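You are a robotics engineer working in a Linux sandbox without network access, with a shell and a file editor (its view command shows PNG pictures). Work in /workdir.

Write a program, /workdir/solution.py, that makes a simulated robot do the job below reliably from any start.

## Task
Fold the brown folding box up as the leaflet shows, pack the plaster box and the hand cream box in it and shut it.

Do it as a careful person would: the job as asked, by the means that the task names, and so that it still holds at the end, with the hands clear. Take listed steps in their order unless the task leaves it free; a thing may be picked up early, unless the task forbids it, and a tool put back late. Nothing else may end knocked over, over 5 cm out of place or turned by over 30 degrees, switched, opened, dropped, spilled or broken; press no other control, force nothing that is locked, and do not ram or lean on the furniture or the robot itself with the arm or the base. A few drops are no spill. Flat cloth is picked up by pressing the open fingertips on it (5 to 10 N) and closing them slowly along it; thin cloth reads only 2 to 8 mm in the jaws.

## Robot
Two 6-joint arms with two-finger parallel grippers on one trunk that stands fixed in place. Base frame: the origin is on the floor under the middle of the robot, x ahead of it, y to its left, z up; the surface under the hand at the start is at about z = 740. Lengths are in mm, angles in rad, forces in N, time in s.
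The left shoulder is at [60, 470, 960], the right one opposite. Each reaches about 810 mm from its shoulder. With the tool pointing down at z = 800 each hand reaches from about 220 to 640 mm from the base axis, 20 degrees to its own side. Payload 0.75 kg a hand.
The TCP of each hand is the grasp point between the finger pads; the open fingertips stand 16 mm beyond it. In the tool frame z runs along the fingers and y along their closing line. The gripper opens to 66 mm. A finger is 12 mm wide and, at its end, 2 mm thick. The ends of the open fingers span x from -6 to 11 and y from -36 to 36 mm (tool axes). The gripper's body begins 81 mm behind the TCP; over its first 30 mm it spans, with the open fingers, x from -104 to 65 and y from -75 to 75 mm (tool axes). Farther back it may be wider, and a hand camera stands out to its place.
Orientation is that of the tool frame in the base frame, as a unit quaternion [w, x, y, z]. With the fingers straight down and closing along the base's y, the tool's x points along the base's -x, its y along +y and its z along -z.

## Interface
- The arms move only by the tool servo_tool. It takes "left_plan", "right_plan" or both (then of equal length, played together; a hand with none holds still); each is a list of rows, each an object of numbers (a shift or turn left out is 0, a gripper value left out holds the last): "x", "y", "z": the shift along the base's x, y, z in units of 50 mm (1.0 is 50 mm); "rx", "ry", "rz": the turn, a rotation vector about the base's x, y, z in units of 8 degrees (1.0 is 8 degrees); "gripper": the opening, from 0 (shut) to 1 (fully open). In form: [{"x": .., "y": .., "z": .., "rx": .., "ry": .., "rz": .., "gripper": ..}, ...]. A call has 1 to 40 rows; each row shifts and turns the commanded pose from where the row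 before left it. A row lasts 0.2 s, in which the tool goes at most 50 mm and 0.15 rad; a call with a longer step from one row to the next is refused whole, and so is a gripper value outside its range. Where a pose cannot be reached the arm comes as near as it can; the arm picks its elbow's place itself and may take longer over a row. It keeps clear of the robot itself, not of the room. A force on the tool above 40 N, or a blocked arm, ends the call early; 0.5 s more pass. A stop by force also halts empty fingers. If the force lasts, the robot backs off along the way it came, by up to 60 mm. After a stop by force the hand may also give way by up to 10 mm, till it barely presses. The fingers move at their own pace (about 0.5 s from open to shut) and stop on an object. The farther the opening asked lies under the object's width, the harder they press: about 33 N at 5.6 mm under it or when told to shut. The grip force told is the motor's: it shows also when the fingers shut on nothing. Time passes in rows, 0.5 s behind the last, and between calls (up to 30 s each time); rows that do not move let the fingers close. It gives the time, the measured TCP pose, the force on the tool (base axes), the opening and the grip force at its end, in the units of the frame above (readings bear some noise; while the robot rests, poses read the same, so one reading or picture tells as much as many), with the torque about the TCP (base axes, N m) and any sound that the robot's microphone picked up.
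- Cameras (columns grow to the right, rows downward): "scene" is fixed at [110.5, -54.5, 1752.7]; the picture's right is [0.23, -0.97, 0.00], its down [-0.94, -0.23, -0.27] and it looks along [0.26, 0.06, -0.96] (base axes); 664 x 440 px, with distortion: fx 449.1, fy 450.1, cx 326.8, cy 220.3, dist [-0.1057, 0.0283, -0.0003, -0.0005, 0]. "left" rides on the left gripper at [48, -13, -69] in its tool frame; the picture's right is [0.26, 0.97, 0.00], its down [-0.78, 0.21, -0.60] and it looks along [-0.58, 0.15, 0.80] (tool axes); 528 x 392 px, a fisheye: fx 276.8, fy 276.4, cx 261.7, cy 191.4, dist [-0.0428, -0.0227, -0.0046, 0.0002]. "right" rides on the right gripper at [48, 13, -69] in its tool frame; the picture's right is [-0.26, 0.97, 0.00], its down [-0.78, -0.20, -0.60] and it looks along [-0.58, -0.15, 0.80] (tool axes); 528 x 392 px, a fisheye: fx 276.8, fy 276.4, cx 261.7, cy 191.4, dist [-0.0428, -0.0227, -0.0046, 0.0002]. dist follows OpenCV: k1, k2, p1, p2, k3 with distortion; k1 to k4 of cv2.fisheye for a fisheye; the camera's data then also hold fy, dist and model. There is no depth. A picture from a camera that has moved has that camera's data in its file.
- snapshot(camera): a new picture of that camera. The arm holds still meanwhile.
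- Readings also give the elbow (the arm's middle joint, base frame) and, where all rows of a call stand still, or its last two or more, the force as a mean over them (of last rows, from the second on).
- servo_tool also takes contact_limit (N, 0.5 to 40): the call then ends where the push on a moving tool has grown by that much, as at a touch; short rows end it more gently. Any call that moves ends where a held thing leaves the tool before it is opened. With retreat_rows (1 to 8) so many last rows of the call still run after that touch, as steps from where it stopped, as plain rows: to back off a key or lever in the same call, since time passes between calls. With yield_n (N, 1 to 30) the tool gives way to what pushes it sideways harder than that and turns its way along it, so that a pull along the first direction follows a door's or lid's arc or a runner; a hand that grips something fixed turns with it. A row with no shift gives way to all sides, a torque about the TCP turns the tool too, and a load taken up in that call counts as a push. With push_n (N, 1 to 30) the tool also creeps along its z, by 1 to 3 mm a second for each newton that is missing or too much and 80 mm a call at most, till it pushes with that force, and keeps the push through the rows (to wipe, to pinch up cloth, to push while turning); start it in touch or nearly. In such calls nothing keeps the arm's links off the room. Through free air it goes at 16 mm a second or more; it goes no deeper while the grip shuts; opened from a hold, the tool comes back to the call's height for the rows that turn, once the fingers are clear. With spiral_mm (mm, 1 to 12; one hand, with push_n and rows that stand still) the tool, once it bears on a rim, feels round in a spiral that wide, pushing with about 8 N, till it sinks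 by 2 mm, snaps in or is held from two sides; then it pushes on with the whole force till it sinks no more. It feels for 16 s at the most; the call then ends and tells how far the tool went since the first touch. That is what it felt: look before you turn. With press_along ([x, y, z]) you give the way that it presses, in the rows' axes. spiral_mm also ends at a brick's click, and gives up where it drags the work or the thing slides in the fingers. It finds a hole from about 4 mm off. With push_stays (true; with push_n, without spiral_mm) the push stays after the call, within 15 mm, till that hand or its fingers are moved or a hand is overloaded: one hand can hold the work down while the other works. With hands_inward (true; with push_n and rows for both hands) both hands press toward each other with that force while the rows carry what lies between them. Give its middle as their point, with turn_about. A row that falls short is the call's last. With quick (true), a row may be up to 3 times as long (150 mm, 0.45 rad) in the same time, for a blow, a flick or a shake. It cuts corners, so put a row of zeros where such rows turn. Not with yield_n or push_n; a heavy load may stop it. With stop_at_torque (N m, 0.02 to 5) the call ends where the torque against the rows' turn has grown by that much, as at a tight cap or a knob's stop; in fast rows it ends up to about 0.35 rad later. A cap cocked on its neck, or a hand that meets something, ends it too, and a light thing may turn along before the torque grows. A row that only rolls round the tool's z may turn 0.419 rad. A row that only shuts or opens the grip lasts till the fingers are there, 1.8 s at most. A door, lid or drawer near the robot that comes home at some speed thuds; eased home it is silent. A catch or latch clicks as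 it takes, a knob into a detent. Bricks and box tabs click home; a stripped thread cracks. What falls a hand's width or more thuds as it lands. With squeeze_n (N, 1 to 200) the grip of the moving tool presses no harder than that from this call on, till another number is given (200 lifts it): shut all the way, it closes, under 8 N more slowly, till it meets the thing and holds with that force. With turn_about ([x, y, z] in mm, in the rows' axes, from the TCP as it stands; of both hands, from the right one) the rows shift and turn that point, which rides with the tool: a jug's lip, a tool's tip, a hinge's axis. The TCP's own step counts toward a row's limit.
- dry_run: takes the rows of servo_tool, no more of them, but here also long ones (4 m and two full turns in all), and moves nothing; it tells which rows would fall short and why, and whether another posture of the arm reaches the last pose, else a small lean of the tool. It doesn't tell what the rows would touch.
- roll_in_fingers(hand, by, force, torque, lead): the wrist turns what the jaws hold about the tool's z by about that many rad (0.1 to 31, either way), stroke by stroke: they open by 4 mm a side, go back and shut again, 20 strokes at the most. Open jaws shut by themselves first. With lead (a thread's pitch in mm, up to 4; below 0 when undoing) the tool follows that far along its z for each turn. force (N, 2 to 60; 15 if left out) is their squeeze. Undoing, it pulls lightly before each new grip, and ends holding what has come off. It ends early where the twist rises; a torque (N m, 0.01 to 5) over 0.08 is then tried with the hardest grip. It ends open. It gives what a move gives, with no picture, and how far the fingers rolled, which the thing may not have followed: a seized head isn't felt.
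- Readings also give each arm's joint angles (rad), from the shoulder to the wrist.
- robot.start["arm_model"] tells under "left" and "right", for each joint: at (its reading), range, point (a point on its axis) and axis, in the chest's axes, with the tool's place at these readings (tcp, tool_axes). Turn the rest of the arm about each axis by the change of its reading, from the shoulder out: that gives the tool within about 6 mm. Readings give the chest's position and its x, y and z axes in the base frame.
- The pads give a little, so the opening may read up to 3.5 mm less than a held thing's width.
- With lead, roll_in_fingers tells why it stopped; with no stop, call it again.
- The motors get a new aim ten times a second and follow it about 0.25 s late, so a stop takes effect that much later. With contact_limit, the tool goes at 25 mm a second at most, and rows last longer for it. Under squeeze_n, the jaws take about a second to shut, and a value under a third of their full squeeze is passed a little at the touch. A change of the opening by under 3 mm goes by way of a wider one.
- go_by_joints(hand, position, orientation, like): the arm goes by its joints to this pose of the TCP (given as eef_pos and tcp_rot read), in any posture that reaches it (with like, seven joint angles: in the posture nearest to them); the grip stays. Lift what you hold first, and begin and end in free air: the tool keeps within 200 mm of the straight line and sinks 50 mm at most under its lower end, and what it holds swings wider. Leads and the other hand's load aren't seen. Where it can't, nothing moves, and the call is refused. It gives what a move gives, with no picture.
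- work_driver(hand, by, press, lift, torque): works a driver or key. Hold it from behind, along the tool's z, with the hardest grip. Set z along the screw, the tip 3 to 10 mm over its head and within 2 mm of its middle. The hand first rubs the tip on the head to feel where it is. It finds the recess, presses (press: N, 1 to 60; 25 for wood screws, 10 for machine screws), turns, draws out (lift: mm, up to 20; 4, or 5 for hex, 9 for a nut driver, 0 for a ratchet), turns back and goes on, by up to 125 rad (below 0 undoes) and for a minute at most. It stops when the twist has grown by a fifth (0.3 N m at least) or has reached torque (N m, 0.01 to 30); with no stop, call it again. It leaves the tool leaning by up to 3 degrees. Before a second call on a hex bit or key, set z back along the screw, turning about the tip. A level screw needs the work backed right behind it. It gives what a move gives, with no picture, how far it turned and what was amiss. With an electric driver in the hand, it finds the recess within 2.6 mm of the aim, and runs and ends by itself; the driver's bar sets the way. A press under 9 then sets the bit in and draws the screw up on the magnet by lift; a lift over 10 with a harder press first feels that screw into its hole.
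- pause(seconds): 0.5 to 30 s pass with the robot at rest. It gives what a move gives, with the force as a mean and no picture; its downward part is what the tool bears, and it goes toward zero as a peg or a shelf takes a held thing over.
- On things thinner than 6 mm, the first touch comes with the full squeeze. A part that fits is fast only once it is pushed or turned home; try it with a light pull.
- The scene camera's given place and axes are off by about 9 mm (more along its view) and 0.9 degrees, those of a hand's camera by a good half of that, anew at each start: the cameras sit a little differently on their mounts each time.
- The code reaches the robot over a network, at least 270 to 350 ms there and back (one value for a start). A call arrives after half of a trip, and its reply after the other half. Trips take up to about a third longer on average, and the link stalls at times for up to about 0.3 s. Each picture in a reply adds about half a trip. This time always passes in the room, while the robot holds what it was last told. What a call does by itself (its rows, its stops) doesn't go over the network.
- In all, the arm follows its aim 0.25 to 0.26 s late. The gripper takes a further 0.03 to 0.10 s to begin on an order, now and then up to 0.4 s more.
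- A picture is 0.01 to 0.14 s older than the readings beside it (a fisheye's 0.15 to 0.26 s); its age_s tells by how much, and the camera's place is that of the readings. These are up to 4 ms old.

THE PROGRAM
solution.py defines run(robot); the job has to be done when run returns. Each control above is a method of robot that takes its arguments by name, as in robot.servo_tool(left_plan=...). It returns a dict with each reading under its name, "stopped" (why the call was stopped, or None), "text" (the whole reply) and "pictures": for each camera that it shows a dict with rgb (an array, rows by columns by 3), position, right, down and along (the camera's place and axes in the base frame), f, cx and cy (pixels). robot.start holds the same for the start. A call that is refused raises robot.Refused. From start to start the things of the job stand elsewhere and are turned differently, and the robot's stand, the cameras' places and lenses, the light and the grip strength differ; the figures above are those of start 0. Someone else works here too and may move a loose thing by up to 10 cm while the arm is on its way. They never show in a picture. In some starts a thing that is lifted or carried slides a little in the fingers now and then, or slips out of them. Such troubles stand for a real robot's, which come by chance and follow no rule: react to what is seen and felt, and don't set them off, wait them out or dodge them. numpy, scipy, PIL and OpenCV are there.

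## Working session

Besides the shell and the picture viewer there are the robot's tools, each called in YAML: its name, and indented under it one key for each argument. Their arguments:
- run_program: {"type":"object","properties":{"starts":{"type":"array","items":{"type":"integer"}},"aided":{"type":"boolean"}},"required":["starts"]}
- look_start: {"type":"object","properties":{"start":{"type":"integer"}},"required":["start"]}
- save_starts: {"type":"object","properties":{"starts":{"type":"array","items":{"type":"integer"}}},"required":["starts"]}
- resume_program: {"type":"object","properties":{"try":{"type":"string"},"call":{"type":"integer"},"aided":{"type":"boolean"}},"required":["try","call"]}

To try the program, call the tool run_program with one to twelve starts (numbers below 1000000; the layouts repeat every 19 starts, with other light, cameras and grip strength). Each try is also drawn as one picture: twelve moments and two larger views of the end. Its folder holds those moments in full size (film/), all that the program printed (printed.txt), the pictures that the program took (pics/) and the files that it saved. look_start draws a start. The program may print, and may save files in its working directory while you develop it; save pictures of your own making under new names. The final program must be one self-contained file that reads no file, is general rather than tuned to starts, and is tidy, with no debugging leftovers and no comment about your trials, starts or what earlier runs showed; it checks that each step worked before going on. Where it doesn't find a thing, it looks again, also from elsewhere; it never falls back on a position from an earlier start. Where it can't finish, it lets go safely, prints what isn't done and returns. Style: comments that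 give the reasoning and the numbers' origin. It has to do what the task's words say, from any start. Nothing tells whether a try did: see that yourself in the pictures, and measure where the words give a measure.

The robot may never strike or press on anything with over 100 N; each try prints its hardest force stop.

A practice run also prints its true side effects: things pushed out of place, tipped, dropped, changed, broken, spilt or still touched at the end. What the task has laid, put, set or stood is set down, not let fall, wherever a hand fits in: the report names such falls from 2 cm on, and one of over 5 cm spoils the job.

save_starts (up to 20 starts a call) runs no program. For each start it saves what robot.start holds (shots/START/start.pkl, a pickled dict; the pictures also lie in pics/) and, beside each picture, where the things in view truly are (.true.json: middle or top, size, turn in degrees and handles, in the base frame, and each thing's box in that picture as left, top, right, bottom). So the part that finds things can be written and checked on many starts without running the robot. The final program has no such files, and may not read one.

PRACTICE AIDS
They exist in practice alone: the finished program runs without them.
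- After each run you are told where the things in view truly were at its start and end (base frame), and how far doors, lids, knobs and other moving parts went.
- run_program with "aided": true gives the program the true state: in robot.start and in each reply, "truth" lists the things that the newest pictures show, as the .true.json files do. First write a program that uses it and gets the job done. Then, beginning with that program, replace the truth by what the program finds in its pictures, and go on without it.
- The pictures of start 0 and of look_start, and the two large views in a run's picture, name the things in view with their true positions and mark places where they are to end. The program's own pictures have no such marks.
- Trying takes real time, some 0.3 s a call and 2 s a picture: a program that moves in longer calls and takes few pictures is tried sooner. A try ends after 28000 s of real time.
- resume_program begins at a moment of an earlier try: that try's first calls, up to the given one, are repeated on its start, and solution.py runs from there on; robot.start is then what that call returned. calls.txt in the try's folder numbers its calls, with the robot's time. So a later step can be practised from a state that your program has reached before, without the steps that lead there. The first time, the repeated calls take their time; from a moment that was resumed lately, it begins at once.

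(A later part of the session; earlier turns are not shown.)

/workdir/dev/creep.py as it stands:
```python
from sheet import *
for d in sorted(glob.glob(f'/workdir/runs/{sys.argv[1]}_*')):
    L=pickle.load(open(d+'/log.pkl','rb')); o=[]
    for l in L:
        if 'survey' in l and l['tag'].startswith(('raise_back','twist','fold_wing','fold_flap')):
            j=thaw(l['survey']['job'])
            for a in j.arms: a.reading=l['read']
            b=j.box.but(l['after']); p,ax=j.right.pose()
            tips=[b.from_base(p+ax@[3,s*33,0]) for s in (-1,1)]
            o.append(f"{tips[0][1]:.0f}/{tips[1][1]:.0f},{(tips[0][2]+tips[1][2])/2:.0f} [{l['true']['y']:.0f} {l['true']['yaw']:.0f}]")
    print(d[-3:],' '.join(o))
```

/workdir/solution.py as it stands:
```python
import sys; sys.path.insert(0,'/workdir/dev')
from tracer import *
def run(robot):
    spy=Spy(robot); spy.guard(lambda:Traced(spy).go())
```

run_program:
  starts: [423,419,105,422,420,110]
  aided: true

```text
start 423: the program ran to its end; ended at 1027 s after 420 calls; force stops 0; side effects: none; picture: runs/104_start423/film.png
truly, at the start (base frame, mm): brown folding box middle [391.0, 131.0, 741.0], turned 18.0 degrees; plaster box middle [535.0, -159.0, 751.0], turned 93.0 degrees; brown folding box inside top [390.0, 133.0, 743.0], turned 18.0 degrees; hand cream box middle [371.0, -178.0, 753.0], turned 66.0 degrees; brown folding box inner wall middle [440.0, -23.0, 741.0], turned to -0.0 degrees (shut 90.0, open 0.0); yellow-taped parcel middle [338.0, -335.0, 761.0], turned -93.0 degrees; brown folding box wall top middle [431.0, 5.0, 741.0], turned to -0.0 degrees (shut 90.0, open 0.0); brown folding box left front ear middle [314.0, -1.0, 741.0], turned to -0.0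 degrees (shut 90.0, open 0.0); brown folding box front wall middle [422.0, 33.0, 741.0], turned to -0.0 degrees (shut 90.0, open 0.0); brown folding box left side middle [283.0, 97.0, 741.0], turned to -0.0 degrees (shut 90.0, open 0.0); brown folding box left back ear middle [252.0, 195.0, 741.0], turned to 0.0 degrees (shut 90.0, open 0.0); brown folding box back wall middle [359.0, 230.0, 741.0], turned to -0.0 degrees (shut 90.0, open 0.0); brown folding box left lid wing middle [231.0, 295.0, 741.0], turned to 0.0 degrees (shut 90.0, open 0.0); orange-taped parcel middle [338.0, -428.0, 766.0], turned -87.0 degrees; brown folding box lid middle [330.0, 323.0, 741.0], turned to 0.0 degrees (shut 90.0, open 0.0); brown folding box right front ear middle [530.0, 68.0, 741.0], turned to -0.0 degrees (shut 90.0, open 0.0)
truly, at the end (base frame, mm): brown folding box wall top middle [388.0, 6.0, 794.0], turned to 94.3 degrees (shut 90.0, open 0.0); brown folding box back wall middle [385.0, 157.0, 768.0], turned to 87.7 degrees (shut 90.0, open 0.0); brown folding box front wall middle [388.0, 3.0, 768.0], turned to 89.5 degrees (shut 90.0, open 0.0); brown folding box inner wall middle [388.0, 10.0, 768.0], turned to 85.0 degrees (shut 90.0, open 0.0); brown folding box lid flap middle [388.0, 14.0, 767.0], turned to 85.5 degrees (shut 90.0, open 0.0); brown folding box lid middle [386.0, 87.0, 792.0], turned to 94.3 degrees (shut 90.0, open 0.0); brown folding box left lid wing middle [305.0, 82.0, 772.0], turned to 92.2 degrees (shut 90.0, open 0.0); brown folding box right lid wing middle [468.0, 86.0, 772.0], turned to 92.1 degrees (shut 90.0, open 0.0); brown folding box left side middle [300.0, 78.0, 768.0], turned to 90.1 degrees (shut 90.0, open 0.0); brown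 folding box right side middle [473.0, 81.0, 768.0], turned to 90.1 degrees (shut 90.0, open 0.0); yellow-taped parcel middle [338.0, -335.0, 761.0], turned -93.0 degrees; leaflet middle [713.0, 250.0, 873.0], turned -86.0 degrees; orange-taped parcel middle [338.0, -428.0, 766.0], turned -87.0 degrees; green face cloth middle [458.0, 633.0, 758.0], its own corners [[379.0, 635.0, 745.0], [461.0, 565.0, 743.0], [606.0, 680.0, 743.0], [356.0, 682.0, 743.0]], 39% lying open
truly, parts that move: brown folding box inner wall turns from 90 (shut) to 0 (open) degrees: -0 at the start, -1.1 to 108.4 on the way, 85 at the end; brown folding box wall top turns from 90 (shut) to 0 (open) degrees: -0 at the start, -0.1 to 97.6 on the way, 94.3 at the end; brown folding box left front ear turns from 90 (shut) to 0 (open) degrees: -0 at the start, -78.2 to 149.6 on the way, 89.6 at the end; brown folding box front wall turns from 90 (shut) to 0 (open) degrees: -0 at the start, -0 to 90.5 on the way, 89.5 at the end; brown folding box left side turns from 90 (shut) to 0 (open) degrees: -0 at the start, -0 to 160.9 on the way, 90.1 at the end; brown folding box left back ear turns from 90 (shut) to 0 (open) degrees: 0 at the start, -72.1 to 151 on the way, 89.5 at the end; brown folding box back wall turns from 90 (shut) to 0 (open) degrees: -0 at the start, -1.7 to 90.5 on the way, 87.7 at the end; brown folding box left lid wing turns from 90 (shut) to 0 (open) degrees: 0 at the start, 0 to 154.9 on the way, 92.2 at the end

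start 419: the program ran to its end; ended at 990 s after 408 calls; force stops 0; side effects: none; picture: runs/104_start419/film.png
truly, at the start (base frame, mm): brown folding box middle [395.0, 142.0, 741.0], turned -1.0 degrees; plaster box middle [509.0, -233.0, 751.0], turned -142.0 degrees; brown folding box inside top [395.0, 143.0, 743.0], turned -1.0 degrees; hand cream box middle [315.0, -154.0, 753.0], turned -117.0 degrees; brown folding box front wall middle [393.0, 38.0, 741.0], turned to -0.0 degrees (shut 90.0, open 0.0); brown folding box left front ear middle [280.0, 41.0, 741.0], turned to -0.0 degrees (shut 90.0, open 0.0); brown folding box wall top middle [393.0, 8.0, 741.0], turned to -0.0 degrees (shut 90.0, open 0.0); brown folding box left side middle [282.0, 144.0, 741.0], turned to -0.0 degrees (shut 90.0, open 0.0); brown folding box inner wall middle [392.0, -21.0, 741.0], turned to -0.0 degrees (shut 90.0, open 0.0); brown folding box right front ear middle [506.0, 37.0, 741.0], turned to -0.0 degrees (shut 90.0, open 0.0); yellow-taped parcel middle [338.0, -385.0, 761.0], turned -93.0 degrees; brown folding box back wall middle [397.0, 245.0, 741.0], turned to -0.0 degrees (shut 90.0, open 0.0); brown folding box right side middle [508.0, 140.0, 741.0], turned to -0.0 degrees (shut 90.0, open 0.0); brown folding box left back ear middle [284.0, 246.0, 741.0], turned to 0.0 degrees (shut 90.0, open 0.0); brown folding box right back ear middle [510.0, 242.0, 741.0], turned to 0.0 degrees (shut 90.0, open 0.0); brown folding box lid middle [399.0, 343.0, 741.0], turned to 0.0 degrees (shut 90.0, open 0.0)
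truly, at the end (base frame, mm): brown folding box wall top middle [386.0, 2.0, 795.0], turned to 90.4 degrees (shut 90.0, open 0.0); brown folding box back wall middle [377.0, 153.0, 768.0], turned to 87.7 degrees (shut 90.0, open 0.0); brown folding box front wall middle [386.0, -2.0, 768.0], turned to 89.5 degrees (shut 90.0, open 0.0); brown folding box inner wall middle [386.0, 6.0, 768.0], turned to 88.9 degrees (shut 90.0, open 0.0); brown folding box lid flap middle [386.0, 10.0, 768.0], turned to 85.7 degrees (shut 90.0, open 0.0); brown folding box lid middle [382.0, 82.0, 792.0], turned to 94.1 degrees (shut 90.0, open 0.0); brown folding box left lid wing middle [301.0, 75.0, 772.0], turned to 92.5 degrees (shut 90.0, open 0.0); brown folding box right lid wing middle [463.0, 84.0, 772.0], turned to 92.6 degrees (shut 90.0, open 0.0); brown folding box left side middle [296.0, 70.0, 768.0], turned to 90.2 degrees (shut 90.0, open 0.0); brown folding box right side middle [468.0, 80.0, 768.0], turned to 90.1 degrees (shut 90.0, open 0.0); yellow-taped parcel middle [338.0, -385.0, 761.0], turned -93.0 degrees; leaflet middle [778.0, 74.0, 873.0], turned -83.0 degrees; green face cloth middle [458.0, 583.0, 758.0], its own corners [[379.0, 586.0, 745.0], [461.0, 515.0, 743.0], [606.0, 630.0, 743.0], [356.0, 632.0, 743.0]], 39% lying open; orange-taped parcel middle [338.0, -478.0, 766.0], turned -87.0 degrees
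truly, parts that move: brown folding box front wall turns from 90 (shut) to 0 (open) degrees: -0 at the start, -0 to 90.5 on the way, 89.5 at the end; brown folding box left front ear turns from 90 (shut) to 0 (open) degrees: -0 at the start, -76.7 to 148.9 on the way, 89.6 at the end; brown folding box wall top turns from 90 (shut) to 0 (open) degrees: -0 at the start, -0.1 to 97.5 on the way, 90.4 at the end; brown folding box left side turns from 90 (shut) to 0 (open) degrees: -0 at the start, -0 to 160.4 on the way, 90.2 at the end; brown folding box inner wall turns from 90 (shut) to 0 (open) degrees: -0 at the start, -2.3 to 108.5 on the way, 88.9 at the end; brown folding box right front ear turns from 90 (shut) to 0 (open) degrees: -0 at the start, -76.9 to 150.4 on the way, 89.6 at the end; brown folding box back wall turns from 90 (shut) to 0 (open) degrees: -0 at the start, -1.7 to 90.5 on the way, 87.7 at the end; brown folding box right side turns from 90 (shut) to 0 (open) degrees: -0 at the start, -0 to 160.5 on the way, 90.1 at the end

start 105: the program ran to its end; ended at 1105 s after 456 calls; force stops 0; side effects: none; picture: runs/104_start105/film.png
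truly, at the start (base frame, mm): brown folding box middle [427.0, 254.0, 741.0], turned -21.0 degrees; plaster box middle [455.0, -29.0, 751.0], turned 104.0 degrees; brown folding box inside top [427.0, 255.0, 743.0], turned -21.0 degrees; hand cream box middle [352.0, -82.0, 753.0], turned 105.0 degrees; brown folding box left side middle [321.0, 294.0, 741.0], turned to -0.0 degrees (shut 90.0, open 0.0); brown folding box front wall middle [390.0, 157.0, 741.0], turned to -0.0 degrees (shut 90.0, open 0.0); brown folding box back wall middle [463.0, 350.0, 741.0], turned to -0.0 degrees (shut 90.0, open 0.0); brown folding box wall top middle [379.0, 129.0, 741.0], turned to -0.0 degrees (shut 90.0, open 0.0); brown folding box right side middle [532.0, 213.0, 741.0], turned to -0.0 degrees (shut 90.0, open 0.0); brown folding box left front ear middle [285.0, 198.0, 741.0], turned to -0.0 degrees (shut 90.0, open 0.0); brown folding box left back ear middle [357.0, 390.0, 741.0], turned to 0.0 degrees (shut 90.0, open 0.0); brown folding box inner wall middle [369.0, 102.0, 741.0], turned to -0.0 degrees (shut 90.0, open 0.0); brown folding box right front ear middle [496.0, 117.0, 741.0], turned to -0.0 degrees (shut 90.0, open 0.0); brown folding box right back ear middle [569.0, 309.0, 741.0], turned to 0.0 degrees (shut 90.0, open 0.0); yellow-taped parcel middle [338.0, -235.0, 761.0], turned -93.0 degrees; brown folding box lid middle [498.0, 442.0, 741.0], turned to 0.0 degrees (shut 90.0, open 0.0)
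truly, at the end (base frame, mm): brown folding box wall top middle [401.0, 2.0, 794.0], turned to 94.8 degrees (shut 90.0, open 0.0); brown folding box front wall middle [402.0, -1.0, 768.0], turned to 89.5 degrees (shut 90.0, open 0.0); brown folding box back wall middle [392.0, 153.0, 768.0], turned to 87.7 degrees (shut 90.0, open 0.0); brown folding box inner wall middle [401.0, 6.0, 768.0], turned to 84.4 degrees (shut 90.0, open 0.0); brown folding box lid flap middle [401.0, 11.0, 767.0], turned to 85.5 degrees (shut 90.0, open 0.0); brown folding box lid middle [396.0, 83.0, 792.0], turned to 94.2 degrees (shut 90.0, open 0.0); brown folding box right lid wing middle [477.0, 85.0, 772.0], turned to 92.7 degrees (shut 90.0, open 0.0); brown folding box right side middle [483.0, 81.0, 768.0], turned to 90.1 degrees (shut 90.0, open 0.0); brown folding box left side middle [311.0, 70.0, 768.0], turned to 90.1 degrees (shut 90.0, open 0.0); yellow-taped parcel middle [334.0, -237.0, 761.0], turned -92.0 degrees; orange-taped parcel middle [338.0, -328.0, 766.0], turned -87.0 degrees; purple-taped parcel middle [338.0, -421.0, 763.0], turned -91.0 degrees; leaflet middle [751.0, 366.0, 873.0], turned -101.0 degrees; route basket middle [515.0, -421.0, 787.0], turned -90.0 degrees
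truly, parts that move: brown folding box left side turns from 90 (shut) to 0 (open) degrees: -0 at the start, -0 to 160.1 on the way, 90.1 at the end; brown folding box front wall turns from 90 (shut) to 0 (open) degrees: -0 at the start, -0 to 90.5 on the way, 89.5 at the end; brown folding box back wall turns from 90 (shut) to 0 (open) degrees: -0 at the start, -1.7 to 90.5 on the way, 87.7 at the end; brown folding box wall top turns from 90 (shut) to 0 (open) degrees: -0 at the start, -0.1 to 97.2 on the way, 94.8 at the end; brown folding box right side turns from 90 (shut) to 0 (open) degrees: -0 at the start, -0 to 159.9 on the way, 90.1 at the end; brown folding box left front ear turns from 90 (shut) to 0 (open) degrees: -0 at the start, -75.6 to 150.2 on the way, 89.6 at the end; brown folding box left back ear turns from 90 (shut) to 0 (open) degrees: 0 at the start, -68.9 to 150.3 on the way, 89.5 at the end; brown folding box inner wall turns from 90 (shut) to 0 (open) degrees: -0 at the start, -3.5 to 108.2 on the way, 84.4 at the end
Trying to lay the blank out: stopped in row 8 (right hand): the held thing left the tool; the commanded pose is now the measured one.

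start 422: the program ran to its end; ended at 1014 s after 410 calls; force stops 0; side effects: none; picture: runs/104_start422/film.png
truly, at the start (base frame, mm): brown folding box middle [434.0, 161.0, 741.0], turned 12.0 degrees; plaster box middle [495.0, -186.0, 751.0], turned 42.0 degrees; brown folding box inside top [434.0, 163.0, 743.0], turned 12.0 degrees; hand cream box middle [325.0, -140.0, 753.0], turned -122.0 degrees; green-taped parcel middle [338.0, -707.0, 768.0], turned -89.0 degrees; red-taped parcel middle [338.0, -614.0, 765.0], turned -88.0 degrees; brown folding box back wall middle [412.0, 262.0, 741.0], turned to -0.0 degrees (shut 90.0, open 0.0); brown folding box left back ear middle [302.0, 237.0, 741.0], turned to 0.0 degrees (shut 90.0, open 0.0); purple-taped parcel middle [338.0, -521.0, 763.0], turned -91.0 degrees; brown folding box left side middle [323.0, 137.0, 741.0], turned to -0.0 degrees (shut 90.0, open 0.0); brown folding box lid middle [391.0, 358.0, 741.0], turned to 0.0 degrees (shut 90.0, open 0.0); brown folding box right back ear middle [523.0, 285.0, 741.0], turned to 0.0 degrees (shut 90.0, open 0.0); brown folding box left lid wing middle [291.0, 339.0, 741.0], turned to 0.0 degrees (shut 90.0, open 0.0); brown folding box right side middle [545.0, 185.0, 741.0], turned to -0.0 degrees (shut 90.0, open 0.0); brown folding box right lid wing middle [490.0, 383.0, 741.0], turned to 0.0 degrees (shut 90.0, open 0.0); brown folding box front wall middle [456.0, 60.0, 741.0], turned to -0.0 degrees (shut 90.0, open 0.0)
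truly, at the end (base frame, mm): brown folding box wall top middle [390.0, 0.0, 795.0], turned to 84.7 degrees (shut 90.0, open 0.0); brown folding box front wall middle [391.0, -3.0, 768.0], turned to 89.5 degrees (shut 90.0, open 0.0); brown folding box back wall middle [378.0, 151.0, 768.0], turned to 87.7 degrees (shut 90.0, open 0.0); brown folding box inner wall middle [390.0, 4.0, 769.0], turned to 94.5 degrees (shut 90.0, open 0.0); brown folding box lid flap middle [390.0, 8.0, 767.0], turned to 85.5 degrees (shut 90.0, open 0.0); brown folding box lid middle [384.0, 80.0, 792.0], turned to 94.3 degrees (shut 90.0, open 0.0); brown folding box right lid wing middle [465.0, 85.0, 772.0], turned to 92.5 degrees (shut 90.0, open 0.0); brown folding box left lid wing middle [303.0, 71.0, 772.0], turned to 92.6 degrees (shut 90.0, open 0.0); brown folding box left side middle [298.0, 66.0, 768.0], turned to 90.1 degrees (shut 90.0, open 0.0); brown folding box right side middle [470.0, 81.0, 768.0], turned to 90.1 degrees (shut 90.0, open 0.0); yellow-taped parcel middle [338.0, -335.0, 761.0], turned -93.0 degrees; leaflet middle [763.0, 166.0, 873.0], turned -80.0 degrees; orange-taped parcel middle [338.0, -428.0, 766.0], turned -87.0 degrees
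truly, parts that move: brown folding box back wall turns from 90 (shut) to 0 (open) degrees: -0 at the start, -1.6 to 90.5 on the way, 87.7 at the end; brown folding box left back ear turns from 90 (shut) to 0 (open) degrees: 0 at the start, -69.4 to 147.4 on the way, 89.5 at the end; brown folding box left side turns from 90 (shut) to 0 (open) degrees: -0 at the start, -0 to 160.2 on the way, 90.1 at the end; brown folding box lid turns from 90 (shut) to 0 (open) degrees: 0 at the start, -0.5 to 94.3 on the way, 94.3 at the end; brown folding box right back ear turns from 90 (shut) to 0 (open) degrees: 0 at the start, -71.8 to 148.1 on the way, 89.5 at the end; brown folding box left lid wing turns from 90 (shut) to 0 (open) degrees: 0 at the start, 0 to 156.1 on the way, 92.6 at the end; brown folding box right side turns from 90 (shut) to 0 (open) degrees: -0 at the start, -0 to 160.4 on the way, 90.1 at the end; brown folding box right lid wing turns from 90 (shut) to 0 (open) degrees: 0 at the start, -0.5 to 155.9 on the way, 92.5 at the end

start 420: the program ran to its end; ended at 960 s after 377 calls; force stops 0; side effects: none; picture: runs/104_start420/film.png
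truly, at the start (base frame, mm): brown folding box middle [440.0, -8.0, 741.0], turned 11.0 degrees; plaster box middle [527.0, -322.0, 751.0], turned 170.0 degrees; brown folding box inside top [440.0, -6.0, 743.0], turned 11.0 degrees; hand cream box middle [338.0, -326.0, 753.0], turned 142.0 degrees; brown folding box left side middle [329.0, -30.0, 741.0], turned to -0.0 degrees (shut 90.0, open 0.0); brown folding box left back ear middle [309.0, 70.0, 741.0], turned to 0.0 degrees (shut 90.0, open 0.0); brown folding box back wall middle [420.0, 94.0, 741.0], turned to -0.0 degrees (shut 90.0, open 0.0); brown folding box left lid wing middle [299.0, 172.0, 741.0], turned to 0.0 degrees (shut 90.0, open 0.0); brown folding box left front ear middle [350.0, -131.0, 741.0], turned to -0.0 degrees (shut 90.0, open 0.0); brown folding box lid middle [400.0, 190.0, 741.0], turned to 0.0 degrees (shut 90.0, open 0.0); brown folding box front wall middle [461.0, -109.0, 741.0], turned to -0.0 degrees (shut 90.0, open 0.0); brown folding box right back ear middle [531.0, 115.0, 741.0], turned to 0.0 degrees (shut 90.0, open 0.0); brown folding box right side middle [551.0, 15.0, 741.0], turned to -0.0 degrees (shut 90.0, open 0.0); brown folding box wall top middle [467.0, -138.0, 741.0], turned to -0.0 degrees (shut 90.0, open 0.0); brown folding box inner wall middle [473.0, -167.0, 741.0], turned to -0.0 degrees (shut 90.0, open 0.0); brown folding box right lid wing middle [500.0, 213.0, 741.0], turned to 0.0 degrees (shut 90.0, open 0.0)
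truly, at the end (base frame, mm): brown folding box middle [399.0, 61.0, 741.0], turned 5.0 degrees; brown folding box wall top middle [406.0, -12.0, 794.0], turned to 94.8 degrees (shut 90.0, open 0.0); brown folding box back wall middle [392.0, 139.0, 768.0], turned to 87.7 degrees (shut 90.0, open 0.0); brown folding box front wall middle [406.0, -15.0, 768.0], turned to 89.5 degrees (shut 90.0, open 0.0); brown folding box inner wall middle [405.0, -8.0, 768.0], turned to 84.4 degrees (shut 90.0, open 0.0); brown folding box lid flap middle [405.0, -4.0, 767.0], turned to 85.5 degrees (shut 90.0, open 0.0); brown folding box lid middle [398.0, 68.0, 792.0], turned to 94.3 degrees (shut 90.0, open 0.0); brown folding box right lid wing middle [479.0, 73.0, 772.0], turned to 92.6 degrees (shut 90.0, open 0.0); brown folding box right side middle [485.0, 69.0, 768.0], turned to 90.2 degrees (shut 90.0, open 0.0); brown folding box left side middle [313.0, 53.0, 768.0], turned to 90.2 degrees (shut 90.0, open 0.0); green face cloth middle [457.0, 440.0, 757.0], its own corners [[377.0, 430.0, 746.0], [447.0, 337.0, 743.0], [607.0, 481.0, 743.0], [352.0, 493.0, 744.0]], 41% lying open; leaflet middle [759.0, -26.0, 873.0], turned -76.0 degrees
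truly, parts that move: brown folding box left side turns from 90 (shut) to 0 (open) degrees: -0 at the start, -0 to 160.5 on the way, 90.2 at the end; brown folding box left back ear turns from 90 (shut) to 0 (open) degrees: 0 at the start, -70.4 to 150.5 on the way, 89.5 at the end; brown folding box back wall turns from 90 (shut) to 0 (open) degrees: -0 at the start, -5 to 90.5 on the way, 87.7 at the end; brown folding box left lid wing turns from 90 (shut) to 0 (open) degrees: 0 at the start, 0 to 155.7 on the way, 92.5 at the end; brown folding box left front ear turns from 90 (shut) to 0 (open) degrees: -0 at the start, -76.8 to 150.7 on the way, 89.6 at the end; brown folding box lid turns from 90 (shut) to 0 (open) degrees: 0 at the start, -3.5 to 94.3 on the way, 94.3 at the end; brown folding box front wall turns from 90 (shut) to 0 (open) degrees: -0 at the start, -0.1 to 90.5 on the way, 89.5 at the end; brown folding box right back ear turns from 90 (shut) to 0 (open) degrees: 0 at the start, -72.7 to 152 on the way, 89.5 at the end

start 110: the program ran to its end; ended at 990 s after 401 calls; force stops 0; side effects: none; picture: runs/104_start110/film.png
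truly, at the start (base frame, mm): brown folding box middle [434.0, 48.0, 741.0], turned -10.0 degrees; plaster box middle [288.0, -292.0, 751.0], turned 76.0 degrees; brown folding box inside top [434.0, 49.0, 743.0], turned -10.0 degrees; hand cream box middle [613.0, -180.0, 753.0], turned 54.0 degrees; brown folding box inner wall middle [406.0, -113.0, 741.0], turned to -0.0 degrees (shut 90.0, open 0.0); brown folding box wall top middle [411.0, -84.0, 741.0], turned to -0.0 degrees (shut 90.0, open 0.0); brown folding box front wall middle [416.0, -54.0, 741.0], turned to -0.0 degrees (shut 90.0, open 0.0); brown folding box left side middle [322.0, 67.0, 741.0], turned to -0.0 degrees (shut 90.0, open 0.0); brown folding box left front ear middle [305.0, -34.0, 741.0], turned to -0.0 degrees (shut 90.0, open 0.0); brown folding box right front ear middle [528.0, -73.0, 741.0], turned to -0.0 degrees (shut 90.0, open 0.0); brown folding box left back ear middle [340.0, 168.0, 741.0], turned to 0.0 degrees (shut 90.0, open 0.0); yellow-taped parcel middle [338.0, -435.0, 761.0], turned -93.0 degrees; brown folding box back wall middle [452.0, 149.0, 741.0], turned to -0.0 degrees (shut 90.0, open 0.0); brown folding box left lid wing middle [368.0, 267.0, 741.0], turned to 0.0 degrees (shut 90.0, open 0.0); brown folding box right side middle [545.0, 28.0, 741.0], turned to -0.0 degrees (shut 90.0, open 0.0); brown folding box lid middle [469.0, 246.0, 741.0], turned to 0.0 degrees (shut 90.0, open 0.0)
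truly, at the end (base frame, mm): brown folding box wall top middle [388.0, 0.0, 794.0], turned to 94.8 degrees (shut 90.0, open 0.0); brown folding box front wall middle [388.0, -3.0, 768.0], turned to 89.5 degrees (shut 90.0, open 0.0); brown folding box back wall middle [380.0, 151.0, 768.0], turned to 87.7 degrees (shut 90.0, open 0.0); brown folding box inner wall middle [388.0, 4.0, 768.0], turned to 84.4 degrees (shut 90.0, open 0.0); brown folding box lid flap middle [388.0, 9.0, 767.0], turned to 85.4 degrees (shut 90.0, open 0.0); brown folding box lid middle [384.0, 81.0, 792.0], turned to 94.3 degrees (shut 90.0, open 0.0); brown folding box right lid wing middle [465.0, 83.0, 772.0], turned to 92.7 degrees (shut 90.0, open 0.0); brown folding box right side middle [470.0, 78.0, 768.0], turned to 90.1 degrees (shut 90.0, open 0.0); brown folding box left side middle [298.0, 69.0, 768.0], turned to 90.1 degrees (shut 90.0, open 0.0); leaflet middle [712.0, 158.0, 873.0], turned -94.0 degrees; green face cloth middle [458.0, 533.0, 758.0], its own corners [[379.0, 536.0, 745.0], [461.0, 465.0, 743.0], [606.0, 580.0, 743.0], [356.0, 582.0, 743.0]], 39% lying open; yellow-taped parcel middle [338.0, -435.0, 761.0], turned -93.0 degrees
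truly, parts that move: brown folding box inner wall turns from 90 (shut) to 0 (open) degrees: -0 at the start, -3 to 109.1 on the way, 84.4 at the end; brown folding box wall top turns from 90 (shut) to 0 (open) degrees: -0 at the start, -0.3 to 97.5 on the way, 94.8 at the end; brown folding box front wall turns from 90 (shut) to 0 (open) degrees: -0 at the start, -0.1 to 90.5 on the way, 89.5 at the end; brown folding box left side turns from 90 (shut) to 0 (open) degrees: -0 at the start, -0 to 160.8 on the way, 90.1 at the end; brown folding box left front ear turns from 90 (shut) to 0 (open) degrees: -0 at the start, -78.1 to 150.1 on the way, 89.6 at the end; brown folding box right front ear turns from 90 (shut) to 0 (open) degrees: -0 at the start, -78.1 to 149.9 on the way, 89.6 at the end; brown folding box left back ear turns from 90 (shut) to 0 (open) degrees: 0 at the start, -71.7 to 151.2 on the way, 89.6 at the end; brown folding box back wall turns from 90 (shut) to 0 (open) degrees: -0 at the start, -1.7 to 90.5 on the way, 87.7 at the end
```

```bash
cd /workdir && dev/build && python3 dev/creep.py 104; E=1 dev/sm 104 | cut -c1-200 | tail -40; for d in runs/104_*; do echo $d $(grep -c hold_front $d/log.txt); done
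```

```text
105 -62/-62,57 [79 3] -61/-61,57 [79 3] -61/-61,57 [78 3] -62/-63,57 [78 3] -61/-61,57 [77 3] -61/-61,57 [77 3] -60/-61,56 [77 3]
110 -63/-63,58 [77 3] -67/-67,60 [82 3] -68/-69,60 [82 4] -68/-69,60 [82 4] -67/-69,60 [82 4] -65/-67,60 [82 4] -63/-63,58 [78 4]
419 -69/-70,59 [77 3] -69/-70,59 [77 3] -68/-70,58 [76 3] -68/-69,58 [76 3] -69/-70,58 [76 3] -68/-69,58 [76 3] -69/-70,58 [77 3]
420 -63/-64,58 [68 5] -63/-64,58 [67 5] -62/-63,58 [66 5] -62/-63,58 [66 5] -62/-62,57 [66 5] -61/-61,57 [66 5] -62/-62,57 [66 5]
422 -69/-69,60 [78 5] -68/-69,60 [78 5] -68/-69,60 [77 5] -68/-69,60 [77 5] -68/-69,60 [77 5] -67/-68,60 [77 5] -67/-69,60 [77 6]
423 -63/-63,57 [73 2] -70/-70,59 [81 1] -71/-70,59 [80 2] -70/-70,59 [80 2] -73/-73,58 [81 1] -67/-67,59 [82 1] -71/-71,59 [82 1]
## 104_start105 456  14 shut the lid t=767
37 Trouble('stopped in row 8 (right hand): the held thing left the tool; the commanded pose is now the measured one') ['prepare:37', 'clear_bench:203', 'bring:165']
456 END {front 90 top 95 inner 84 back 88 lid 94 flap 86 NS 90 NFE 90 NBE 90 NW 92 FS 90 FFE 90 FBE 90 FW 93 x 397 y 77 yaw 4}
## 104_start110 401  14 shut the lid t=704
401 END {front 90 top 95 inner 84 back 88 lid 94 flap 85 NS 90 NFE 90 NBE 90 NW 88 FS 90 FFE 90 FBE 90 FW 93 x 384 y 75 yaw 3}
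## 104_start419 408  14 shut the lid t=695
408 END {front 90 top 90 inner 89 back 88 lid 94 flap 86 NS 90 NFE 90 NBE 90 NW 92 FS 90 FFE 90 FBE 90 FW 93 x 382 y 77 yaw 3}
## 104_start420 377  14 shut the lid t=701
377 END {front 90 top 95 inner 84 back 88 lid 94 flap 86 NS 90 NFE 90 NBE 90 NW 92 FS 90 FFE 90 FBE 90 FW 93 x 399 y 63 yaw 5}
## 104_start422 410  14 shut the lid t=718
410 END {front 90 top 85 inner 94 back 88 lid 94 flap 86 NS 90 NFE 90 NBE 90 NW 93 FS 90 FFE 90 FBE 90 FW 92 x 384 y 75 yaw 5}
## 104_start423 420  14 shut the lid t=726
420 END {front 90 top 94 inner 85 back 88 lid 94 flap 86 NS 90 NFE 90 NBE 90 NW 92 FS 90 FFE 90 FBE 90 FW 92 x 386 y 81 yaw 1}
runs/104_start105 2
runs/104_start110 4
runs/104_start419 2
runs/104_start420 2
runs/104_start422 2
runs/104_start423 6
```

```bash
cd /workdir && dev/build && awk 'length>104{print FILENAME": "FNR}' solution.py; python3 -B -c "import solution" && python3 -m pyflakes solution.py 2>&1 | head; grep -n -i "open(\|pickle\|truth\|start [0-9]\|trial" solution.py; cp solution.py tmp/sol_105.py; wc -l solution.py
```

```text
python3.13: No module named pyflakes
1595 solution.py
```

run_program:
  starts: [424,425,426,427,428,429,430,431,432,433,434,435]

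```text
start 424: the program ran to its end; ended at 1009 s after 406 calls; force stops 0; side effects: none; picture: runs/105_start424/film.png
truly, at the start (base frame, mm): brown folding box middle [412.0, 75.0, 741.0], turned 28.0 degrees; plaster box middle [567.0, -120.0, 751.0], turned -144.0 degrees; brown folding box inside top [412.0, 77.0, 743.0], turned 28.0 degrees; hand cream box middle [478.0, -262.0, 753.0], turned 107.0 degrees; brown folding box left front ear middle [360.0, -68.0, 741.0], turned to -0.0 degrees (shut 90.0, open 0.0); brown folding box left side middle [312.0, 23.0, 741.0], turned to -0.0 degrees (shut 90.0, open 0.0); brown folding box inner wall middle [488.0, -68.0, 741.0], turned to -0.0 degrees (shut 90.0, open 0.0); brown folding box wall top middle [475.0, -42.0, 741.0], turned to -0.0 degrees (shut 90.0, open 0.0); brown folding box front wall middle [461.0, -16.0, 741.0], turned to -0.0 degrees (shut 90.0, open 0.0); brown folding box left back ear middle [265.0, 113.0, 741.0], turned to 0.0 degrees (shut 90.0, open 0.0); yellow-taped parcel middle [338.0, -385.0, 761.0], turned -93.0 degrees; brown folding box back wall middle [364.0, 167.0, 741.0], turned to -0.0 degrees (shut 90.0, open 0.0); brown folding box left lid wing middle [227.0, 209.0, 741.0], turned to 0.0 degrees (shut 90.0, open 0.0); brown folding box lid middle [319.0, 253.0, 741.0], turned to -0.0 degrees (shut 90.0, open 0.0); brown folding box right back ear middle [465.0, 219.0, 741.0], turned to 0.0 degrees (shut 90.0, open 0.0); brown folding box right front ear middle [560.0, 37.0, 741.0], turned to -0.0 degrees (shut 90.0, open 0.0)
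truly, at the end (base frame, mm): brown folding box middle [394.0, 75.0, 741.0], turned 0.0 degrees; brown folding box inside top [393.0, 77.0, 743.0], turned 0.0 degrees; orange-taped parcel middle [338.0, -478.0, 766.0], turned -87.0 degrees; yellow-taped parcel middle [338.0, -385.0, 761.0], turned -93.0 degrees; purple-taped parcel middle [338.0, -571.0, 763.0], turned -91.0 degrees; green face cloth middle [458.0, 583.0, 758.0], its own corners [[379.0, 585.0, 745.0], [461.0, 515.0, 743.0], [606.0, 630.0, 743.0], [356.0, 632.0, 743.0]], 39% lying open; red-taped parcel middle [338.0, -664.0, 765.0], turned -88.0 degrees; route basket middle [515.0, -570.0, 787.0], turned -90.0 degrees; brown folding box back wall middle [393.0, 153.0, 768.0], turned to 87.7 degrees (shut 90.0, open 0.0); green-taped parcel middle [338.0, -757.0, 768.0], turned -89.0 degrees; brown folding box lid middle [393.0, 82.0, 792.0], turned to 94.3 degrees (shut 90.0, open 0.0); brown folding box left lid wing middle [312.0, 79.0, 772.0], turned to 91.4 degrees (shut 90.0, open 0.0); brown folding box left side middle [307.0, 74.0, 768.0], turned to 90.1 degrees (shut 90.0, open 0.0)
truly, parts that move: brown folding box left front ear turns from 90 (shut) to 0 (open) degrees: -0 at the start, -74.1 to 148.5 on the way, 89.6 at the end; brown folding box left side turns from 90 (shut) to 0 (open) degrees: -0 at the start, -0 to 159.6 on the way, 90.1 at the end; brown folding box inner wall turns from 90 (shut) to 0 (open) degrees: -0 at the start, -0.3 to 109 on the way, 84.4 at the end; brown folding box wall top turns from 90 (shut) to 0 (open) degrees: -0 at the start, -0.3 to 97.6 on the way, 94.8 at the end; brown folding box front wall turns from 90 (shut) to 0 (open) degrees: -0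 at the start, -0.1 to 90.5 on the way, 89.5 at the end; brown folding box left back ear turns from 90 (shut) to 0 (open) degrees: 0 at the start, -67.3 to 149 on the way, 89.5 at the end; brown folding box back wall turns from 90 (shut) to 0 (open) degrees: -0 at the start, -1.9 to 90.5 on the way, 87.7 at the end; brown folding box left lid wing turns from 90 (shut) to 0 (open) degrees: 0 at the start, 0 to 154.2 on the way, 91.4 at the end
The box is folded, packed and shut.

start 425: the program ran to its end; ended at 976 s after 388 calls; force stops 0; side effects: none; picture: runs/105_start425/film.png
truly, at the start (base frame, mm): brown folding box middle [423.0, -5.0, 741.0], turned -16.0 degrees; plaster box middle [566.0, -283.0, 751.0], turned -97.0 degrees; brown folding box inside top [424.0, -4.0, 743.0], turned -16.0 degrees; hand cream box middle [392.0, -302.0, 753.0], turned 133.0 degrees; brown folding box left side middle [314.0, 26.0, 741.0], turned to -0.0 degrees (shut 90.0, open 0.0); yellow-taped parcel middle [338.0, -435.0, 761.0], turned -93.0 degrees; brown folding box left front ear middle [286.0, -73.0, 741.0], turned to -0.0 degrees (shut 90.0, open 0.0); brown folding box front wall middle [395.0, -105.0, 741.0], turned to -0.0 degrees (shut 90.0, open 0.0); brown folding box left back ear middle [343.0, 124.0, 741.0], turned to 0.0 degrees (shut 90.0, open 0.0); brown folding box back wall middle [452.0, 94.0, 741.0], turned to -0.0 degrees (shut 90.0, open 0.0); brown folding box wall top middle [387.0, -133.0, 741.0], turned to -0.0 degrees (shut 90.0, open 0.0); brown folding box inner wall middle [379.0, -162.0, 741.0], turned to -0.0 degrees (shut 90.0, open 0.0); orange-taped parcel middle [338.0, -528.0, 766.0],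 turned -87.0 degrees; brown folding box right side middle [532.0, -36.0, 741.0], turned to -0.0 degrees (shut 90.0, open 0.0); brown folding box right front ear middle [504.0, -135.0, 741.0], turned to -0.0 degrees (shut 90.0, open 0.0); brown folding box right back ear middle [560.0, 62.0, 741.0], turned to 0.0 degrees (shut 90.0, open 0.0)
truly, at the end (base frame, mm): brown folding box middle [398.0, 73.0, 741.0], turned 3.0 degrees; brown folding box inside top [398.0, 75.0, 743.0], turned 3.0 degrees; yellow-taped parcel middle [338.0, -435.0, 761.0], turned -93.0 degrees; orange-taped parcel middle [338.0, -528.0, 766.0], turned -87.0 degrees; green face cloth middle [458.0, 533.0, 758.0], its own corners [[379.0, 535.0, 745.0], [461.0, 465.0, 743.0], [606.0, 580.0, 743.0], [356.0, 582.0, 743.0]], 39% lying open; purple-taped parcel middle [338.0, -621.0, 763.0], turned -91.0 degrees; red-taped parcel middle [338.0, -714.0, 765.0], turned -88.0 degrees; route basket middle [515.0, -620.0, 787.0], turned -90.0 degrees; brown folding box back wall middle [394.0, 151.0, 768.0], turned to 87.7 degrees (shut 90.0, open 0.0); brown folding box lid middle [397.0, 80.0, 792.0], turned to 93.9 degrees (shut 90.0, open 0.0); brown folding box left lid wing middle [316.0, 74.0, 772.0], turned to 92.5 degrees (shut 90.0, open 0.0); brown folding box left side middle [311.0, 69.0, 768.0], turned to 90.2 degrees (shut 90.0, open 0.0); green-taped parcel middle [338.0, -807.0, 768.0], turned -89.0 degrees
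truly, parts that move: brown folding box left side turns from 90 (shut) to 0 (open) degrees: -0 at the start, -0 to 160.6 on the way, 90.2 at the end; brown folding box left front ear turns from 90 (shut) to 0 (open) degrees: -0 at the start, -77.3 to 150.9 on the way, 89.6 at the end; brown folding box front wall turns from 90 (shut) to 0 (open) degrees: -0 at the start, -0 to 90.6 on the way, 89.5 at the end; brown folding box left back ear turns from 90 (shut) to 0 (open) degrees: 0 at the start, -72.7 to 150.8 on the way, 89.5 at the end; brown folding box back wall turns from 90 (shut) to 0 (open) degrees: -0 at the start, -1.7 to 90.5 on the way, 87.7 at the end; brown folding box wall top turns from 90 (shut) to 0 (open) degrees: -0 at the start, -0.2 to 97.3 on the way, 83.2 at the end; brown folding box inner wall turns from 90 (shut) to 0 (open) degrees: -0 at the start, -3.3 to 108.7 on the way, 96 at the end; brown folding box right side turns from 90 (shut) to 0 (open) degrees: -0 at the start, -0 to 160.7 on the way, 90.2 at the end
The box is folded, packed and shut.

start 426: the program ran to its end; ended at 1053 s after 428 calls; force stops 0; side effects: none; picture: runs/105_start426/film.png
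truly, at the start (base frame, mm): brown folding box middle [420.0, 134.0, 741.0], turned -33.0 degrees; plaster box middle [509.0, -187.0, 751.0], turned -29.0 degrees; brown folding box inside top [421.0, 136.0, 743.0], turned -33.0 degrees; hand cream box middle [346.0, -103.0, 753.0], turned 2.0 degrees; brown folding box left side middle [325.0, 195.0, 741.0], turned to -0.0 degrees (shut 90.0, open 0.0); brown folding box left front ear middle [270.0, 109.0, 741.0], turned to -0.0 degrees (shut 90.0, open 0.0); yellow-taped parcel middle [338.0, -335.0, 761.0], turned -93.0 degrees; brown folding box front wall middle [364.0, 47.0, 741.0], turned to -0.0 degrees (shut 90.0, open 0.0); brown folding box wall top middle [348.0, 22.0, 741.0], turned to -0.0 degrees (shut 90.0, open 0.0); brown folding box inner wall middle [333.0, -3.0, 741.0], turned to -0.0 degrees (shut 90.0, open 0.0); brown folding box left back ear middle [380.0, 281.0, 741.0], turned to 0.0 degrees (shut 90.0, open 0.0); brown folding box back wall middle [476.0, 221.0, 741.0], turned to -0.0 degrees (shut 90.0, open 0.0); orange-taped parcel middle [338.0, -428.0, 766.0], turned -87.0 degrees; brown folding box right side middle [515.0, 73.0, 741.0], turned to -0.0 degrees (shut 90.0, open 0.0); brown folding box right front ear middle [460.0, -13.0, 741.0], turned to -0.0 degrees (shut 90.0, open 0.0); brown folding box right back ear middle [570.0, 160.0, 741.0], turned to 0.0 degrees (shut 90.0, open 0.0)
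truly, at the end (base frame, mm): brown folding box middle [389.0, 67.0, 741.0], turned 0.0 degrees; brown folding box inside top [389.0, 68.0, 743.0], turned 0.0 degrees; orange-taped parcel middle [338.0, -428.0, 766.0], turned -87.0 degrees; purple-taped parcel middle [338.0, -521.0, 763.0], turned -91.0 degrees; yellow-taped parcel middle [338.0, -335.0, 761.0], turned -93.0 degrees; red-taped parcel middle [338.0, -614.0, 765.0], turned -88.0 degrees; route basket middle [515.0, -520.0, 787.0], turned -90.0 degrees; green face cloth middle [458.0, 633.0, 758.0], its own corners [[379.0, 636.0, 745.0], [461.0, 565.0, 743.0], [606.0, 680.0, 743.0], [356.0, 682.0, 743.0]], 39% lying open; green-taped parcel middle [338.0, -707.0, 768.0], turned -89.0 degrees; brown folding box back wall middle [390.0, 144.0, 768.0], turned to 87.7 degrees (shut 90.0, open 0.0); brown folding box lid middle [389.0, 74.0, 792.0], turned to 94.1 degrees (shut 90.0, open 0.0); brown folding box left lid wing middle [308.0, 72.0, 772.0], turned to 92.1 degrees (shut 90.0, open 0.0); brown folding box left side middle [303.0, 67.0, 768.0], turned to 90.3 degrees (shut 90.0, open 0.0)
truly, parts that move: brown folding box left side turns from 90 (shut) to 0 (open) degrees: -0 at the start, -0 to 160.6 on the way, 90.3 at the end; brown folding box left front ear turns from 90 (shut) to 0 (open) degrees: -0 at the start, -77.2 to 147.8 on the way, 89.6 at the end; brown folding box front wall turns from 90 (shut) to 0 (open) degrees: -0 at the start, -0 to 90.5 on the way, 89.5 at the end; brown folding box wall top turns from 90 (shut) to 0 (open) degrees: -0 at the start, -0.3 to 97.4 on the way, 94.1 at the end; brown folding box inner wall turns from 90 (shut) to 0 (open) degrees: -0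 at the start, -2.5 to 109.1 on the way, 85.1 at the end; brown folding box left back ear turns from 90 (shut) to 0 (open) degrees: 0 at the start, -70.8 to 150.1 on the way, 89.5 at the end; brown folding box back wall turns from 90 (shut) to 0 (open) degrees: -0 at the start, -1.7 to 90.5 on the way, 87.7 at the end; brown folding box right side turns from 90 (shut) to 0 (open) degrees: -0 at the start, -0 to 160.3 on the way, 90.3 at the end
The box is folded, packed and shut.

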